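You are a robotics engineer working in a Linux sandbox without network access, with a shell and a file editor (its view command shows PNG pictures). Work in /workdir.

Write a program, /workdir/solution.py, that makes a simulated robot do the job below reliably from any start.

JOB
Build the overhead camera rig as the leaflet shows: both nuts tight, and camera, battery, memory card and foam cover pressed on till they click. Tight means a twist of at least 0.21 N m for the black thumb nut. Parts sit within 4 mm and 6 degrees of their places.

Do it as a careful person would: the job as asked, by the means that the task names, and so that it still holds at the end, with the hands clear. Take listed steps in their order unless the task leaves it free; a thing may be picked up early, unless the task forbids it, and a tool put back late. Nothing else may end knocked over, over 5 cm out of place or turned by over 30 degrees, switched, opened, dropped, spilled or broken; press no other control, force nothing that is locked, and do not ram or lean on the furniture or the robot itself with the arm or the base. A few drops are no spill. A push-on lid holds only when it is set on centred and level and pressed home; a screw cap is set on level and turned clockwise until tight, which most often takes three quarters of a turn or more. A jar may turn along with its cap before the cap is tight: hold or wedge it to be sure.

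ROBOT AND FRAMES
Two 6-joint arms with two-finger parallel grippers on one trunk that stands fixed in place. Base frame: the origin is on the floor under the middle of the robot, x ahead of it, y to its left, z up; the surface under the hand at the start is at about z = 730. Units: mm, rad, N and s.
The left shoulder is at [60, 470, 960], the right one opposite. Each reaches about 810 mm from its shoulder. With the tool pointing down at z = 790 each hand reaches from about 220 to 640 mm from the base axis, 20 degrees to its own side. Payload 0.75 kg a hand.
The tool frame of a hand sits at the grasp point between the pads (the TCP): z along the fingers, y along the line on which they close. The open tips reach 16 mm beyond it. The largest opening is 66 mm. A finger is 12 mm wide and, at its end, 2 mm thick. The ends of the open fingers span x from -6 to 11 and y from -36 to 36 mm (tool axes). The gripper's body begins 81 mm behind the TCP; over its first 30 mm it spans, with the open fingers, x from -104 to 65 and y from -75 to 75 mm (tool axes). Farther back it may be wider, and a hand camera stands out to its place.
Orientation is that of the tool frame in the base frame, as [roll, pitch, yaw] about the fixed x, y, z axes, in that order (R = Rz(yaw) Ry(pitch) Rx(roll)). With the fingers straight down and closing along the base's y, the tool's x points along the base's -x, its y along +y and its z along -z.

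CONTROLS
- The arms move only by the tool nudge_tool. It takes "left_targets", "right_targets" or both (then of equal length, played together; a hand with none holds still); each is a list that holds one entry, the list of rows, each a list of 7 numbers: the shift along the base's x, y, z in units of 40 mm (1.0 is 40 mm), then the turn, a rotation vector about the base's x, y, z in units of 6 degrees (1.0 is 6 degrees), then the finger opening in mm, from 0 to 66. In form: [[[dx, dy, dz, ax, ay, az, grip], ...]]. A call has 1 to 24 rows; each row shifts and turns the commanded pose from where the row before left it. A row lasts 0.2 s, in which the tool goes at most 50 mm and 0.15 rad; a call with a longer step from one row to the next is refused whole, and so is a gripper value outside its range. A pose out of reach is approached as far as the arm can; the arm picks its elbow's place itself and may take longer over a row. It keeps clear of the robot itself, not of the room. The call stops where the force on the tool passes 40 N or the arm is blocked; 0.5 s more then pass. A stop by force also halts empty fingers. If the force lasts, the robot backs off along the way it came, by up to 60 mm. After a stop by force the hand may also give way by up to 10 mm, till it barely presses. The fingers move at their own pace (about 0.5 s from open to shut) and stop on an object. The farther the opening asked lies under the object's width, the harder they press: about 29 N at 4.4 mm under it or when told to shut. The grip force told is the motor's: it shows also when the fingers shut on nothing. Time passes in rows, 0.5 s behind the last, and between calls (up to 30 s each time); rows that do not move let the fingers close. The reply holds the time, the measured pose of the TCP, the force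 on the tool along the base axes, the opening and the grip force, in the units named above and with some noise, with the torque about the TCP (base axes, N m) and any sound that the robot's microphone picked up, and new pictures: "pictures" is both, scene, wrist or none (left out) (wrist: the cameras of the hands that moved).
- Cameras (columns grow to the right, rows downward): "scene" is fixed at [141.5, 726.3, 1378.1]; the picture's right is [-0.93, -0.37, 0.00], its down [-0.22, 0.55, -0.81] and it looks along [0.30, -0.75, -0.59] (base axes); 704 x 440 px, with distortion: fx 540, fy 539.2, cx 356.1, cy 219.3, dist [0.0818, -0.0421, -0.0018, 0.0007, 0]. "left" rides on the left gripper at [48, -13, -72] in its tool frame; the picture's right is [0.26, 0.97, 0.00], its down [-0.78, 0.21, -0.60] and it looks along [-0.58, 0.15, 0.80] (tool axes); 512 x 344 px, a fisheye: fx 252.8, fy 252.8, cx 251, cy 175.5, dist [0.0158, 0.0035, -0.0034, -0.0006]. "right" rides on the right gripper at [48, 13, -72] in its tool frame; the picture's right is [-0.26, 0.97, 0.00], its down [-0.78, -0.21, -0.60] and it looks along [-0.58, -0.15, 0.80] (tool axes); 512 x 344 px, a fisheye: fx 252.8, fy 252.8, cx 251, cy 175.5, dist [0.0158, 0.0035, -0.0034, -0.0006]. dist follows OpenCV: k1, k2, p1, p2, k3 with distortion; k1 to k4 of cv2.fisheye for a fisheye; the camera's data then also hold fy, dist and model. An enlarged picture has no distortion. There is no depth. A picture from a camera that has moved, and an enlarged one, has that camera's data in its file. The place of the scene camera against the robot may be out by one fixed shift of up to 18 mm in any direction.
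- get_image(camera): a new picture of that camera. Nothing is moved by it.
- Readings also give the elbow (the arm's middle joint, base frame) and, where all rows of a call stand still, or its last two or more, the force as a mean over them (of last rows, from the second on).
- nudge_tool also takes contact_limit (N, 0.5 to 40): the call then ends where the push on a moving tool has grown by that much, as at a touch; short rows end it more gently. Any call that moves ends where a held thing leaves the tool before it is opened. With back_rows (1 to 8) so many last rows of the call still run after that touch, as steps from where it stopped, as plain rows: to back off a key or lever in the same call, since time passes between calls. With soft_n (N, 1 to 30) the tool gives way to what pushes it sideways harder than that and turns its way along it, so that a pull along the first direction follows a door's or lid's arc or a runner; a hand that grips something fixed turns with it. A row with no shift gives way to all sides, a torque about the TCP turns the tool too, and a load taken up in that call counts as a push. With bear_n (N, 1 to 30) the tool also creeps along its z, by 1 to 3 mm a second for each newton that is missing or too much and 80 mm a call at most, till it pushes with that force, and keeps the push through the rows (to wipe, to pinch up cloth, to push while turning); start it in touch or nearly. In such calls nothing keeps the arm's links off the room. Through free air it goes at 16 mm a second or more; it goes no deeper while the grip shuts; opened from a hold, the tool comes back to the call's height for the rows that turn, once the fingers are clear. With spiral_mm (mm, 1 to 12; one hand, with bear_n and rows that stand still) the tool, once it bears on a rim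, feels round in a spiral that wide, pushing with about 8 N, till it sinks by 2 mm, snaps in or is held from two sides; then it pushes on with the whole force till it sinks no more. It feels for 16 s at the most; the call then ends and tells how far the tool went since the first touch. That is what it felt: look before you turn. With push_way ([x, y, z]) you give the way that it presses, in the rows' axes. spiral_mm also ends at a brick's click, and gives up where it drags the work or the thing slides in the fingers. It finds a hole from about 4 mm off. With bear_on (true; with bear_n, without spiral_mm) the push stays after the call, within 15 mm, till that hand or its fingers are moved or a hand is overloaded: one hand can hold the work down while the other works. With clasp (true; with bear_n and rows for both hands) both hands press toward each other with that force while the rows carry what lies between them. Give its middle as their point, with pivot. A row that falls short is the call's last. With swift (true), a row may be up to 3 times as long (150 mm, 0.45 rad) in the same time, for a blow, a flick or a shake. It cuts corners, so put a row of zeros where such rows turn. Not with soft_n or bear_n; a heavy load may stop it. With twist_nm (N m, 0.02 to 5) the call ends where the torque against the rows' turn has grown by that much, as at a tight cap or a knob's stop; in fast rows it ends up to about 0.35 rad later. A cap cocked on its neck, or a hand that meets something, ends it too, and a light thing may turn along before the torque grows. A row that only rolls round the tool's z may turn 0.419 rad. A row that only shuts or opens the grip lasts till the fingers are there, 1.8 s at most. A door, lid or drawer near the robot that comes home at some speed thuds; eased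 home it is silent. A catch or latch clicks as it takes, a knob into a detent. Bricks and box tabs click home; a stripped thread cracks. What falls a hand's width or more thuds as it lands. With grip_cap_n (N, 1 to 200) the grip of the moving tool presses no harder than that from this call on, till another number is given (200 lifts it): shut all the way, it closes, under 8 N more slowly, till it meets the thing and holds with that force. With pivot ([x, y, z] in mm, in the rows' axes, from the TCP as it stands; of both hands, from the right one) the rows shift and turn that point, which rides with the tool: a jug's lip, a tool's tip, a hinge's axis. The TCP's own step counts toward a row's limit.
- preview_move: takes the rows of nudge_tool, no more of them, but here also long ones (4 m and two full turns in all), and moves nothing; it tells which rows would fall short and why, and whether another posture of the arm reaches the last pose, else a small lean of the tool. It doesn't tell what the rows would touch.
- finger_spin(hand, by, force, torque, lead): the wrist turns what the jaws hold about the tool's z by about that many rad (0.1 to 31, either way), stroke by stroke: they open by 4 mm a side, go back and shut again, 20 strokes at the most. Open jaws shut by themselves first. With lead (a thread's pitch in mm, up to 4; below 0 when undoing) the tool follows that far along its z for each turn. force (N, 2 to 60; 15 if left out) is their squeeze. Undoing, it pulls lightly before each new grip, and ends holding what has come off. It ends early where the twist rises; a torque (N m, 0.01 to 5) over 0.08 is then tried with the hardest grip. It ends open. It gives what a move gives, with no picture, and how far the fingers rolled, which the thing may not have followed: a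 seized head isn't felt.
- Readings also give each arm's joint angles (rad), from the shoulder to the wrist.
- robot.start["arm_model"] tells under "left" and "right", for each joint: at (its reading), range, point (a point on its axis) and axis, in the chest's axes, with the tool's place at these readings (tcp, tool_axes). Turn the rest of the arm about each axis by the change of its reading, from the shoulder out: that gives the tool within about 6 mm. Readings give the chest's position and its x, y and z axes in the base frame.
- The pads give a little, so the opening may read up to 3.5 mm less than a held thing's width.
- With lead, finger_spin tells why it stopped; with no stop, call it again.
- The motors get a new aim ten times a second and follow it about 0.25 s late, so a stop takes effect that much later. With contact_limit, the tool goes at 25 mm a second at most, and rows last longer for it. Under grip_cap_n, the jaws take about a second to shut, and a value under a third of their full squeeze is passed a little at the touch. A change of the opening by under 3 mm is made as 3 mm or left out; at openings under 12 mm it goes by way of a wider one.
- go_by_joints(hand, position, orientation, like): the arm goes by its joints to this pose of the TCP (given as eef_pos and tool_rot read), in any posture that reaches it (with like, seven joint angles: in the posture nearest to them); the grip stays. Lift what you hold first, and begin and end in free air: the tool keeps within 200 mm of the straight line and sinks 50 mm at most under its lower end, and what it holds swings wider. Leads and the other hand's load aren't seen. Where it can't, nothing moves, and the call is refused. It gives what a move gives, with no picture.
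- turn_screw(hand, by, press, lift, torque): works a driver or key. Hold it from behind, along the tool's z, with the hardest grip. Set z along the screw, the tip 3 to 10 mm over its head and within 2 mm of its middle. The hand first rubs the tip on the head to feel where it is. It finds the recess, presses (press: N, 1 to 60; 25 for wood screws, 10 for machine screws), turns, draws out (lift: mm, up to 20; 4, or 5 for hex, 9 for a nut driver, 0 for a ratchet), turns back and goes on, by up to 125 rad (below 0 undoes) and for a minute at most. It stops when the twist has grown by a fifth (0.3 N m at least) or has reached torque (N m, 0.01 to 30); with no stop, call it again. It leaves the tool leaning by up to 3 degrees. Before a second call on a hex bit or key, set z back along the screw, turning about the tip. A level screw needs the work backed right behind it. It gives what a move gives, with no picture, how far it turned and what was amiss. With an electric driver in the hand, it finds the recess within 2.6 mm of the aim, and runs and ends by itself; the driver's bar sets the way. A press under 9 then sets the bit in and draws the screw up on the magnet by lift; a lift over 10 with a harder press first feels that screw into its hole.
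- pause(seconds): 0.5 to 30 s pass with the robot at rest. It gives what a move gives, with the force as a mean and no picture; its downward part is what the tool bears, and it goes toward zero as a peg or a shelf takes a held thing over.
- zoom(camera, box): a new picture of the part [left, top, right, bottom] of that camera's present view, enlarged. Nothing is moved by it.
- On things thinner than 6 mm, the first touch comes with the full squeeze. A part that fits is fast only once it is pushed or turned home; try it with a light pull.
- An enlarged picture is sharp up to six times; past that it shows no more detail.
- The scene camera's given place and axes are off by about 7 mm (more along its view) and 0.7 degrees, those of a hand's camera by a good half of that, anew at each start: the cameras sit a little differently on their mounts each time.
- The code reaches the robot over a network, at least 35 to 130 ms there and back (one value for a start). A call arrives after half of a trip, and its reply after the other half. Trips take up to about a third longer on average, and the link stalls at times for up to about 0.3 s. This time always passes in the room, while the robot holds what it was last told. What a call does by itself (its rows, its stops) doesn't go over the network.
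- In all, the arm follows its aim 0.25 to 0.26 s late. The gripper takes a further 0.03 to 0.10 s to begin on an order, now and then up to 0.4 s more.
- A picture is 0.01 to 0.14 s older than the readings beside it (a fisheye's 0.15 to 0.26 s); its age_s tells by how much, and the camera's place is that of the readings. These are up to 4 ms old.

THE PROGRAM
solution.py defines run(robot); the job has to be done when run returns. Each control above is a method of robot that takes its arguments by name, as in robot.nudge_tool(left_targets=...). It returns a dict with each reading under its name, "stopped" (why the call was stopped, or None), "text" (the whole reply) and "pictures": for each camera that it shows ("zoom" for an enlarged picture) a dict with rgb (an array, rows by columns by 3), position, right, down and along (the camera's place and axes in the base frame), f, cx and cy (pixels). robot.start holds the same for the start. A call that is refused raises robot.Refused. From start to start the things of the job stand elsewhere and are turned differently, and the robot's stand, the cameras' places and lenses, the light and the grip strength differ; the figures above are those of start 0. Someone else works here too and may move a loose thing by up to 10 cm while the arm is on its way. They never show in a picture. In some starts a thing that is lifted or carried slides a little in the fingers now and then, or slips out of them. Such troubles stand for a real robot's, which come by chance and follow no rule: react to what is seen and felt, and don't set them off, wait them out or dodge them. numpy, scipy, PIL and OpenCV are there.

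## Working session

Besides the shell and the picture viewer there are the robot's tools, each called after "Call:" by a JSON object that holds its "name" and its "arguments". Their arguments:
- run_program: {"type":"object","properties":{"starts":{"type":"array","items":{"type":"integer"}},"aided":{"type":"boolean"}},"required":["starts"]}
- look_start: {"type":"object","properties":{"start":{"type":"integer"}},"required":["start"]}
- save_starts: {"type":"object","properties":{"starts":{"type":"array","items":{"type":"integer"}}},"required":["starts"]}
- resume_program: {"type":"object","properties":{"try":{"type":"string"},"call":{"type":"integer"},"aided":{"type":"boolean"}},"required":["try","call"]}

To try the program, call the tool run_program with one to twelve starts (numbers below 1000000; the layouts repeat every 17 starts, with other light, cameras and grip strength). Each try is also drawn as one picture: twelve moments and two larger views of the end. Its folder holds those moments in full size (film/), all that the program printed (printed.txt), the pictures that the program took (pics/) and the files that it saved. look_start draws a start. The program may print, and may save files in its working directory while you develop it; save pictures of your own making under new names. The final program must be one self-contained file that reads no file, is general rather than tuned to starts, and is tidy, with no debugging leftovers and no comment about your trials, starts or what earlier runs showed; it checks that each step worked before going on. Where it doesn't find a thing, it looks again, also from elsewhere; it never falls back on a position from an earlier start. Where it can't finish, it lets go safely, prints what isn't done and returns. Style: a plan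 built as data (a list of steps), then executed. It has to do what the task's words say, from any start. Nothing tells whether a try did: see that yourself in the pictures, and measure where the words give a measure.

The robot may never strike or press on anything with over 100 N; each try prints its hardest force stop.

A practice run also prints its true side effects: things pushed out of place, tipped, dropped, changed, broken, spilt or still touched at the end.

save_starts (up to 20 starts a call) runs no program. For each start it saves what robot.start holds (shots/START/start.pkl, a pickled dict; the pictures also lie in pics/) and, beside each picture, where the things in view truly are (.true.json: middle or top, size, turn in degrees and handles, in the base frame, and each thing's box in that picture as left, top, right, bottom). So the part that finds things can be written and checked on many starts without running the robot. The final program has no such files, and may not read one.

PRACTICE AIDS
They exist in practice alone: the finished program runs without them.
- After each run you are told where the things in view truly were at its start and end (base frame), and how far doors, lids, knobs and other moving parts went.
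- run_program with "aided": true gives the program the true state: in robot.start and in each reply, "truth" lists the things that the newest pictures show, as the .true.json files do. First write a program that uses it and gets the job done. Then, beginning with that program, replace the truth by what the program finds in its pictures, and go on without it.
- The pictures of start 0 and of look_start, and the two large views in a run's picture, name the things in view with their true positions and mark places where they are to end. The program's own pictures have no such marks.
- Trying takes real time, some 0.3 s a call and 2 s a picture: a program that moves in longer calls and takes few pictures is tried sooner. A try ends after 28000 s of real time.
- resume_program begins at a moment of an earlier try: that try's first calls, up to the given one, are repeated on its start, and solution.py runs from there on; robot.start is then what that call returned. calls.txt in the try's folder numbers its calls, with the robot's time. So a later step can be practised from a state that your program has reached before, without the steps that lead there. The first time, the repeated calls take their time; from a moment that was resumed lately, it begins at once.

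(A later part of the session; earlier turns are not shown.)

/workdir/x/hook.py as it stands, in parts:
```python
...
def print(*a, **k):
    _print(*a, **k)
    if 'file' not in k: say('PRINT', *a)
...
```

```bash
cd /workdir && cat > x/t_tw.py <<'E'
import glob,re,numpy as np
out=[]
for d in sorted(glob.glob('runs/04[468]_start*')):
    cur=None
    for l in list(open(d+'/log.txt'))+['0 #0 STEP end']:
        if ' STEP ' in l or ' END ' in l:
            if cur:
                free=[b for b,t in cur if b<0.19]; hi=sorted([b for b,t in cur if b>0.2],reverse=True)
                if free and hi: out.append((hi[0]-np.mean(free),'%s %s base %.2f top %s n%d'%(d[-3:],name,np.mean(free),hi[:3],len(cur))))
            cur=[] if 'tighten' in l else None; name=l.split()[7][0] if cur is not None else ''
        elif cur is not None and 'borne' in l: cur.append((float(re.findall(r'borne (\S+)',l)[0]),'TEST' in l))
out.sort(); print(len(out)); print('\n'.join('%.2f %s'%o for o in out[:16])); print(np.round([o[0] for o in out],2))
E
./py x/t_tw.py; grep -n '.\{129,\}' src/*.py
```

```text
36
0.22 113 r base 0.09 top [0.31, 0.31, 0.3] n46
0.24 116 r base 0.08 top [0.32, 0.31, 0.29] n35
0.24 120 r base 0.08 top [0.32, 0.3] n34
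0.26 135 l base 0.09 top [0.35, 0.3, 0.26] n24
0.28 122 l base 0.11 top [0.39, 0.36, 0.28] n27
0.31 121 l base 0.09 top [0.4, 0.36, 0.35] n29
0.32 112 r base 0.05 top [0.37, 0.36, 0.24] n18
0.33 116 l base 0.07 top [0.4, 0.39, 0.38] n33
0.35 131 r base 0.03 top [0.38, 0.31, 0.26] n16
0.35 112 l base 0.09 top [0.44, 0.44, 0.34] n65
0.35 129 l base 0.05 top [0.4, 0.35] n23
0.36 131 l base 0.07 top [0.43, 0.39, 0.29] n22
0.39 132 r base 0.03 top [0.42, 0.37] n15
0.40 123 l base 0.08 top [0.48, 0.46, 0.37] n37
0.41 122 r base 0.05 top [0.46, 0.39] n19
0.41 126 r base 0.05 top [0.46, 0.43] n15
[0.22 0.24 0.24 0.26 0.28 0.31 0.32 0.33 0.35 0.35 0.35 0.36 0.39 0.4
 0.41 0.41 0.42 0.44 0.44 0.45 0.45 0.46 0.46 0.46 0.46 0.48 0.48 0.48
 0.49 0.5  0.5  0.51 0.55 0.56 0.59 0.59]
src/c_pic.py:153:                match = ((xx - yy) * np.float32(np.cos(2 * a)) + xy * np.float32(2 * np.sin(2 * a))) / (total + 2 * FAINT_EDGE ** 2)
src/d_parts.py:35:        grasps = [(shift(*grip.point) @ (turn('x', 90) if grip.across is ENDS else turn('z', grip.across - 90)) @ turn('z', flip)
src/d_parts.py:37:                  for grip in grips for flip in ((0, 180) if turns == 1 or grip.across is ENDS else (0,)) for tilt in grip.tilts]
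src/d_parts.py:77:             [block(380, 780, -12, 0), block(8, 100, 0, 14, -95)] + [block(56, 16, 0, 14, -95, s * 124) for s in SIDES], 'cream')
src/d_parts.py:107:    + makeshift(ENDS, 50, (26, 0, 25), (26, 15, 25), (26, -15, 25)) + makeshift(90, 58, (26, 0, 25)) + makeshift(90, 30, (-3, 0, 25)),
src/d_parts.py:124:    + [block(*size, y=s * y) for size, y in (((36, 129, 0, 8), 103.5), ((48, 17, 0, 8), 31), ((48, 4, 8, 11), 31.5)) for s in SIDES],
src/d_parts.py:129:    Shape(lathe((4.3, 0), (8.2, 0), (8.2, 4.9), (13.3, 4.9), (14.7, 5.6), (14.7, 15), (13.55, 16), (4.3, 16), (4.3, 0)), rough=0.4),
src/d_parts.py:163:    turns=2, tumbles=[ON_FACE, ON_SIDE], twins=[shift(z=42) @ ON_HEAD], stripes=[[(-13, s * 9, 6), (13, s * 9, 6)] for s in SIDES])
src/d_parts.py:167:    [Grip((0, 0, z), 90, 18) for z in (48, 60)] + [Grip((0, 0, 48), 90, 18, 1.5, 10)] + makeshift(90, 18, (0, 0, 12), (0, 0, 66)),
src/f_hand.py:71:    bend = np.arccos(np.clip(((wrist ** 2).sum(-1) - upper ** 2 - FOREARM ** 2) / (2 * upper * FOREARM), -1, np.cos(LEAST_BEND)))
src/j_find.py:123:            shown = (inner & free).sum() / (inner.sum() + 1) * picture.inside(picture.project(carry(fit.T, shape.points))).mean()
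src/j_find.py:128:                judged.append((np.average(fit.matches, weights=1 + 2 * rim) + 0.3 * (colour + shown - 1.7) + bonus, T, fit, leans))
src/k_plan.py:43:            room = np.min([clearance(spread_blocks(kind.grasps[k] @ shift(z=-back), tool), kind.blocks) for back in (0, 20, 40)], 0)
src/k_plan.py:92:        return (max(angles[~free & (angles > 0)].min(initial=96) - 6, 0), min(angles[~free & (angles < 0)].max(initial=-96) + 6, 0))
src/k_plan.py:97:        return cheapest(hold._replace(cost=hold.cost + (120 / (np.ptp(self.swing(hold, thing)) + 1)) ** 2 + 2 * hold.grasp[2, 2])
src/k_plan.py:138:                               & ((norm(tools[:, :3, 3] - tool[:3, 3], 1) > 24) | (np.abs(tools[:, :3, 1] @ tool[:3, 1]) < 0.3)))
src/k_plan.py:160:            hope = {(i, hand): self.hopes(holds[hand], thing, poses) for i, holds in enumerate((firsts, lasts)) for hand in self.hands}
src/m_skill.py:61:        """Fit the held thing near a place in the fingers, given as to square_up: the evidence for it, the fit and that place."""
src/m_skill.py:200:        ways = (turn('z', np.arange(0, 360, 30))[:, None] @ turn('y', np.arange(-90, 91, 7.5)) @ DOWN @ thing.local).reshape(-1, 4, 4)
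src/n_fit.py:250:            done = self.slide_in(seat) and (self.press_home(seat) if step.finish == 'click' else self.look(hand, [thing]) != [False])
src/y_steps.py:13:    *[Step(side + ' light panel', PANEL, [side + ' post'], shift(z=81) @ turn('z', -90 * s), 133, 3, short=4) for side, s in BOTH],
```

```bash
cd /workdir && wc -l src/*.py solution.py && cat opt.json && cat build.py && head -30 src/a_geom.py && grep -n '.\{129,\}' src/*.py
```

```text
    87 src/a_geom.py
   138 src/b_mesh.py
   251 src/c_pic.py
   187 src/d_parts.py
   122 src/e_belief.py
   259 src/f_hand.py
   104 src/g_cell.py
   100 src/h_look.py
   160 src/i_route.py
   245 src/j_find.py
   218 src/k_plan.py
   248 src/m_skill.py
   329 src/n_fit.py
    25 src/y_steps.py
    28 src/z_run.py
  2501 solution.py
  5002 total
{"until": 21}
"""./py build.py [extra files...]: solution.py = src/*.py + extras"""
import glob,sys
open('solution.py','w').write(''.join(open(f).read() for f in sorted(glob.glob('src/*.py')))+''.join('\n\n'+open(f).read() for f in sys.argv[1:]))
compile(open('solution.py').read(),'solution.py','exec')
import contextlib
import itertools
from collections import namedtuple

import cv2
import numpy as np
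from scipy.spatial import KDTree
from scipy.spatial.transform import Rotation

cv2.setNumThreads(1)


# ---------------------------------------------------------------- poses (4 x 4 matrices, mm)

def pose(p=(0, 0, 0), R=None):
    p = np.asarray(p, float)
    T = np.tile(np.eye(4), p.shape[:-1] + (1, 1))
    T[..., :3, 3] = p
    if R is not None:
        T[..., :3, :3] = R
    return T


def shift(x=0.0, y=0.0, z=0.0):
    return pose(np.stack(np.broadcast_arrays(x, y, z), -1))


def turn(axis, degrees):
    """A turn about the x, y or z axis, or an array of such turns."""
    i = 'xyz'.index(axis)
src/c_pic.py:153:                match = ((xx - yy) * np.float32(np.cos(2 * a)) + xy * np.float32(2 * np.sin(2 * a))) / (total + 2 * FAINT_EDGE ** 2)
src/d_parts.py:35:        grasps = [(shift(*grip.point) @ (turn('x', 90) if grip.across is ENDS else turn('z', grip.across - 90)) @ turn('z', flip)
src/d_parts.py:37:                  for grip in grips for flip in ((0, 180) if turns == 1 or grip.across is ENDS else (0,)) for tilt in grip.tilts]
src/d_parts.py:77:             [block(380, 780, -12, 0), block(8, 100, 0, 14, -95)] + [block(56, 16, 0, 14, -95, s * 124) for s in SIDES], 'cream')
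src/d_parts.py:107:    + makeshift(ENDS, 50, (26, 0, 25), (26, 15, 25), (26, -15, 25)) + makeshift(90, 58, (26, 0, 25)) + makeshift(90, 30, (-3, 0, 25)),
src/d_parts.py:124:    + [block(*size, y=s * y) for size, y in (((36, 129, 0, 8), 103.5), ((48, 17, 0, 8), 31), ((48, 4, 8, 11), 31.5)) for s in SIDES],
src/d_parts.py:129:    Shape(lathe((4.3, 0), (8.2, 0), (8.2, 4.9), (13.3, 4.9), (14.7, 5.6), (14.7, 15), (13.55, 16), (4.3, 16), (4.3, 0)), rough=0.4),
src/d_parts.py:163:    turns=2, tumbles=[ON_FACE, ON_SIDE], twins=[shift(z=42) @ ON_HEAD], stripes=[[(-13, s * 9, 6), (13, s * 9, 6)] for s in SIDES])
src/d_parts.py:167:    [Grip((0, 0, z), 90, 18) for z in (48, 60)] + [Grip((0, 0, 48), 90, 18, 1.5, 10)] + makeshift(90, 18, (0, 0, 12), (0, 0, 66)),
src/f_hand.py:71:    bend = np.arccos(np.clip(((wrist ** 2).sum(-1) - upper ** 2 - FOREARM ** 2) / (2 * upper * FOREARM), -1, np.cos(LEAST_BEND)))
src/j_find.py:123:            shown = (inner & free).sum() / (inner.sum() + 1) * picture.inside(picture.project(carry(fit.T, shape.points))).mean()
src/j_find.py:128:                judged.append((np.average(fit.matches, weights=1 + 2 * rim) + 0.3 * (colour + shown - 1.7) + bonus, T, fit, leans))
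src/k_plan.py:43:            room = np.min([clearance(spread_blocks(kind.grasps[k] @ shift(z=-back), tool), kind.blocks) for back in (0, 20, 40)], 0)
src/k_plan.py:92:        return (max(angles[~free & (angles > 0)].min(initial=96) - 6, 0), min(angles[~free & (angles < 0)].max(initial=-96) + 6, 0))
src/k_plan.py:97:        return cheapest(hold._replace(cost=hold.cost + (120 / (np.ptp(self.swing(hold, thing)) + 1)) ** 2 + 2 * hold.grasp[2, 2])
src/k_plan.py:138:                               & ((norm(tools[:, :3, 3] - tool[:3, 3], 1) > 24) | (np.abs(tools[:, :3, 1] @ tool[:3, 1]) < 0.3)))
src/k_plan.py:160:            hope = {(i, hand): self.hopes(holds[hand], thing, poses) for i, holds in enumerate((firsts, lasts)) for hand in self.hands}
src/m_skill.py:61:        """Fit the held thing near a place in the fingers, given as to square_up: the evidence for it, the fit and that place."""
src/m_skill.py:200:        ways = (turn('z', np.arange(0, 360, 30))[:, None] @ turn('y', np.arange(-90, 91, 7.5)) @ DOWN @ thing.local).reshape(-1, 4, 4)
src/n_fit.py:250:            done = self.slide_in(seat) and (self.press_home(seat) if step.finish == 'click' else self.look(hand, [thing]) != [False])
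src/y_steps.py:13:    *[Step(side + ' light panel', PANEL, [side + ' post'], shift(z=81) @ turn('z', -90 * s), 133, 3, short=4) for side, s in BOTH],
```

```bash
cd /workdir && cat x/hook.py && ./py x/unused.py
```

```text
# dev harness: logging, overlays, state saving / resuming
import pickle, io, os, time, json, traceback, functools
np.set_printoptions(precision=2, suppress=True, linewidth=220)
OPT = json.load(open('/workdir/opt.json'))
_log = open('log.txt', 'w', buffering=1)
class D: calls = 0; shots = 0; t = 0.0; last = None; drawn = None; rows = []
def say(*a): print('%6.1f #%d' % (D.t, D.calls), *a, file=_log)
def r1(v): return np.round(np.asarray(v, float), 1)
class Link:
    def __init__(s, robot): s.robot, s.Refused, s.start = robot, robot.Refused, robot.start
    def __getattr__(s, n):
        def f(**k):
            try: r = getattr(s.robot, n)(**k); D.calls += 1
            except s.Refused as e: say('  REFUSED', n, e); raise
            if D.t > OPT.get('cap', 2400): raise RuntimeError('time cap')
            if 'time' in r:
                D.t = r['time']; D.last = r
                odd = [l for l in r['text'].splitlines() if not l.startswith(('time', 'left', 'right', 'chest', 'stopped', 'stops so far'))]
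                if odd or r['stopped']: say('  REPLY', r['stopped'], odd)
                D.rows.append((D.calls, n, k, {a: b for a, b in r.items() if a not in ('text', 'pictures')}))
            return r
        return f
def flush_picture():
    if D.drawn is not None and D.drawn[1]:
        pic, items, name = D.drawn; im = np.ascontiguousarray((255 * (pic.rgb[..., ::-1] / 255.) ** 0.75).astype(np.uint8))
        for pts, ok in items:
            for u, v in pic.project(pts).round().astype(int):
                if 0 <= u < 512 and 0 <= v < 512: im[v, u] = (0, 255, 0) if ok else (255, 0, 255)
        os.makedirs('o', exist_ok=True); cv2.imwrite('o/%s.jpg' % name, cv2.rotate(im, cv2.ROTATE_180), [1, 92])
    D.drawn = None
_snap, _sight, _fit = Watcher.snap, Watcher.sight, Picture.fit
def snap(self, hand, *a, **k):
    flush_picture(); p = _snap(self, hand, *a, **k); D.drawn = (p, [], '%04d%s' % (D.calls, hand.side[0])); p.call = D.calls
    D.rows.append((D.calls, 'view', hand.side, {t.name + str(i): inv(hand.camera.T) @ t.T for i, t in enumerate(self.things) if t.known}))
    return p
def fit(self, *a, **k): D.fit = _fit(self, *a, **k); return D.fit
def sight(self, hand, picture, thing, *a):
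    before = inv(hand.camera.T) @ thing.T; D.fit = None; r = _sight(self, hand, picture, thing, *a)
    if D.fit is not None:
        g = gap(before, inv(hand.camera.T) @ thing.T if r else D.fit.T)
        if D.drawn and len(D.fit.points): D.drawn[1].append((D.fit.points, r))
        picture.notes = getattr(picture, 'notes', []) + ['%s%s %.2f (%.1f,%.1f)' % ('' if r else '!', thing.name, D.fit.score, norm(g[:3]), np.degrees(norm(g[3:])))]
    return r
Watcher.snap, Watcher.sight, Picture.fit = snap, sight, fit
def traced(cls, name, before=None, after=None):
    f = getattr(cls, name)
    @functools.wraps(f)
    def g(self, *a, **k):
        if before: say(before(self, *a, **k))
        r = f(self, *a, **k)
        if after: say(after(self, r, *a, **k))
        return r
    setattr(cls, name, g)
def tilt(g): return int(round(np.degrees(np.arccos(np.clip(-g[2, 2], -1, 1))) * np.sign(-g[2, 0] + 1e-9)))
def hs(h): return '%s tilt %d at %s w%d cost %.1f' % (h.hand.side, tilt(h.grasp), r1(h.grasp[:3, 3]), h.width, h.cost)
def notes(self, r, hand, *a, **k): return '    look %s ' % hand.side[0] + '; '.join(getattr(D.drawn[0], 'notes', []))
traced(Watcher, 'look', after=notes)
traced(Handler, 'inspect', after=notes)
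traced(Robot, 'drive', after=lambda s, r, h, q: '    drive %s %d err %s' % (h.side[0], len(q), r1(gap(h.frames(q[-1])[-1], h.T)[:3])))
traced(Fitter, 'twist', after=lambda s, r, seat, hold, height, a, b, testing: '   twist %s h %.1f %d..%d/%d borne %.2f grip %.1f %.1f' % ('TEST' * bool(testing), height, a, r[0], b, r[1], seat.hand.opening, seat.hand.squeeze))
traced(Planner, 'turning_hold', after=lambda s, r, t, *a: '  turning %s swing %s' % (hs(r), s.swing(r, t)))
traced(Robot, 'go', after=lambda s, r, h, q: '    go %s q4 %.2f err %s dq %s' % (h.side[0], q[4], r1(gap(h.frames(q)[-1], h.T)[:3]), h.q - q))
traced(Finder, 'take_bearings', after=notes)
traced(Finder, 'scan', after=lambda s, r, hand, *a, **k: '  scan %s missing %s' % (hand.side, [t.name for t in s.things if not t.known]))
for n in ('pick', 'set_down', 'hand_over'): traced(Handler, n, before=lambda s, t, *h, n=n: '  %s %s at %s: %s' % (n, t.name, r1(t.T[:3, 3]), ' -> '.join(map(hs, h))))
traced(Handler, 'lay_aside', before=lambda s, t, h: '  lay_aside %s' % t.name)
traced(Fitter, 'insert', before=lambda s, st, t, h: '  insert %s' % hs(h))
traced(Handler, 'shut', after=lambda s, r, h, t: '    shut %.1f (w %d) force %.1f' % (h.opening, h.hold.width, D.last[h.side + '_grip_force']))
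traced(Robot, 'glide', after=lambda s, r, goals, *a, **k: '    glide ' + ' '.join('%s err %s F %s' % (h.side[0], r1(gap(g, h.T) * [1, 1, 1, 57, 57, 57]), r1(h.force)) for h, g in goals.items()))
traced(Robot, 'lead', after=lambda s, r, h, q, g, *a, **k: '    lead%d z %.1f err %s F %s M %s' % (len(g), g[-1][2, 3], r1(gap(g[-1], h.T) * [1, 1, 1, 57, 57, 57]), r1(h.force), h.moment))
traced(Fitter, 'slide_in', before=lambda s, seat: '   slide from %.1f error %s' % (seat.height, np.round(seat.error(), 2)), after=lambda s, r, seat: '   slid %s to %.1f error %s' % (r, seat.height, np.round(seat.error(), 2)))
traced(Fitter, 'seen_height', after=lambda s, r, t, b, p, l: '   seen height %s off %s %s' % (r and r1(r), r1(gap(p, t.T) * [1, 1, 1, 57, 57, 57]), '; '.join(getattr(D.drawn[0], 'notes', []))))
traced(Fitter, 'lowest', after=lambda s, r, *a: '   lowest %s' % r)
_ch = Handler.check_hold
def check_hold(self, hand, eye=None):
    before = hand.holds.local; D.scores = []
    try: return _ch(self, hand, eye)
    finally:
        if D.drawn and D.scores:
            f = max(D.scores, key=lambda f: f.score)
            if len(f.points): D.drawn[1].append((f.points, f.score > GOOD_FIT))
        say('    hold', hand.side[0], 'open %.1f' % hand.opening, ' '.join('%.2f' % f.score for f in D.scores), 'moved', r1(gap(before, hand.holds.local)[3:] * 57), r1(gap(inv(before), inv(hand.holds.local))[:3]))
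Handler.check_hold = check_hold
_match = Watcher.match
def match(self, *a):
    f = _match(self, *a)
    if f is not None and hasattr(D, 'scores'): D.scores.append(f)
    return f
Watcher.match = match
traced(Fitter, 'press_home', after=lambda s, r, seat: '   pressed %s to %.1f error %s' % (r, seat.height, np.round(seat.error(), 2)))
_learn = Hand.learn
def learn(self, before):
    lag = nearest(solve(self.shoulder, self.aim), self.q) - self.q
    t = self.holds
    D.rows.append((D.calls, 'lag', self.side, dict(kind=t and NAMES[id(t.kind)], q=self.q, before=before, lag=lag, way=self.way, bias=self.bias, force=self.force, point=None if t is None else t.centre)))
    _learn(self, before)
Hand.learn = learn
_play = Robot.play
def play(self, aims, hold=0, **k):
    _play(self, aims, hold, **k)
    if hold == 3 and all(aims.values()):
        for h in aims: say('    push F', r1(h.force), 'M', h.moment, 'at', r1(h.T[:3, 3]))
Robot.play = play
_judge = Finder.judge
def judge(self, hand, picture, thing, guesses, tumbled):
    r = _judge(self, hand, picture, thing, guesses, tumbled)
    if r and r[0][0] > 0.3:
        say('    judge', thing.name, 'wide' if guesses[0][1] is None else 'close', ' '.join('%.2f/%.2f%s' % (w, f.score, 'L' * l) for w, T, f, l in r[:4]), np.round(carry(hand.camera.T @ r[0][2].T, thing.kind.shape.centre)))
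        if D.drawn and len(r[0][2].points): D.drawn[1].append((r[0][2].points, r[0][0] > SURE_FIT))
    return r
Finder.judge = judge
traced(Fitter, 'watch', after=lambda s, r, seat, eye: '   watch h %.1f error %s' % (seat.height - seat.step.depth, np.round(seat.error(), 2)))
NAMES = {id(v): k for k, v in list(globals().items()) if isinstance(v, (Kind, type)) and k[0].isupper()}
class Saver(pickle.Pickler):
    def persistent_id(s, o):
        if isinstance(o, Link): return 'link'
        if isinstance(o, Kind): return NAMES[id(o)]
    def reducer_override(s, o):
        if isinstance(o, type) and id(o) in NAMES and o.__module__ == Kind.__module__: return eval, (NAMES[id(o)],)
        return NotImplemented
def save(rig, k):
    os.makedirs('state', exist_ok=True); Saver(open('state/%02d.pkl' % k, 'wb')).dump((rig, k, D.calls, D.t))
    pickle.dump(D.rows, open('rows.pkl', 'wb'))
def restore(path, link):
    class U(pickle.Unpickler):
        def persistent_load(s, p): return link if p == 'link' else globals()[p]
        def find_class(s, m, n): return (lambda name: globals()[name]) if n == 'eval' else super().find_class(m, n)
    return U(open(path, 'rb')).load()
_print = print
def print(*a, **k):
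    _print(*a, **k)
    if 'file' not in k: say('PRINT', *a)
def run(robot):
    link = Link(robot); first = -2
    if robot.start['time'] > 0:
        rig, first, D.calls, D.t = restore('/workdir/' + OPT['resume'], link); first -= 2
        if 'fix' in globals(): fix(rig)
    else: rig = Fitter(link)
    k = first - 1
    try:
        for k in range(first, OPT.get('until', len(PLAN) + 2) - 2):
            save(rig, k + 2); say('STEP', k + 2, PLAN[k].name if k >= 0 else ('survey', 'foot')[k], 'cpu %.0f' % time.process_time())
            if k + 2 in OPT.get('skip', []): continue
            carry_out(rig, *([rig.survey], [rig.draw_foot])[k] if k < 0 else (rig.tighten if PLAN[k].finish == 'screw' else rig.mount, PLAN[k]))
        save(rig, min(k + 3, 98)); say('END', k + 3)
        if k + 1 == len(PLAN): carry_out(rig, rig.withdraw)
    except Exception:
        say(traceback.format_exc()[-900:]); _print(traceback.format_exc()[-200:]); save(rig, 99)
    try:
        if 'extra' in globals(): extra(rig)
    except Exception:
        say(traceback.format_exc()[-900:])
    flush_picture(); pickle.dump(D.rows, open('rows.pkl', 'wb'))
    for t in rig.things: open('belief.txt', 'a').write('%s %s %s %.1f %.1f\n' % (t.name, t.known, r1(t.centre), yaw_of(t.T), lean_of(t.T)))
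    for t in []: say('  belief', t.name, t.known, r1(t.centre), round(yaw_of(t.T), 1), round(lean_of(t.T), 1))
once: ['run']
attr never read: set()
default never overridden mark x
default never overridden facing weight
default never overridden inside margin
default never overridden spread point
default never overridden look also
```

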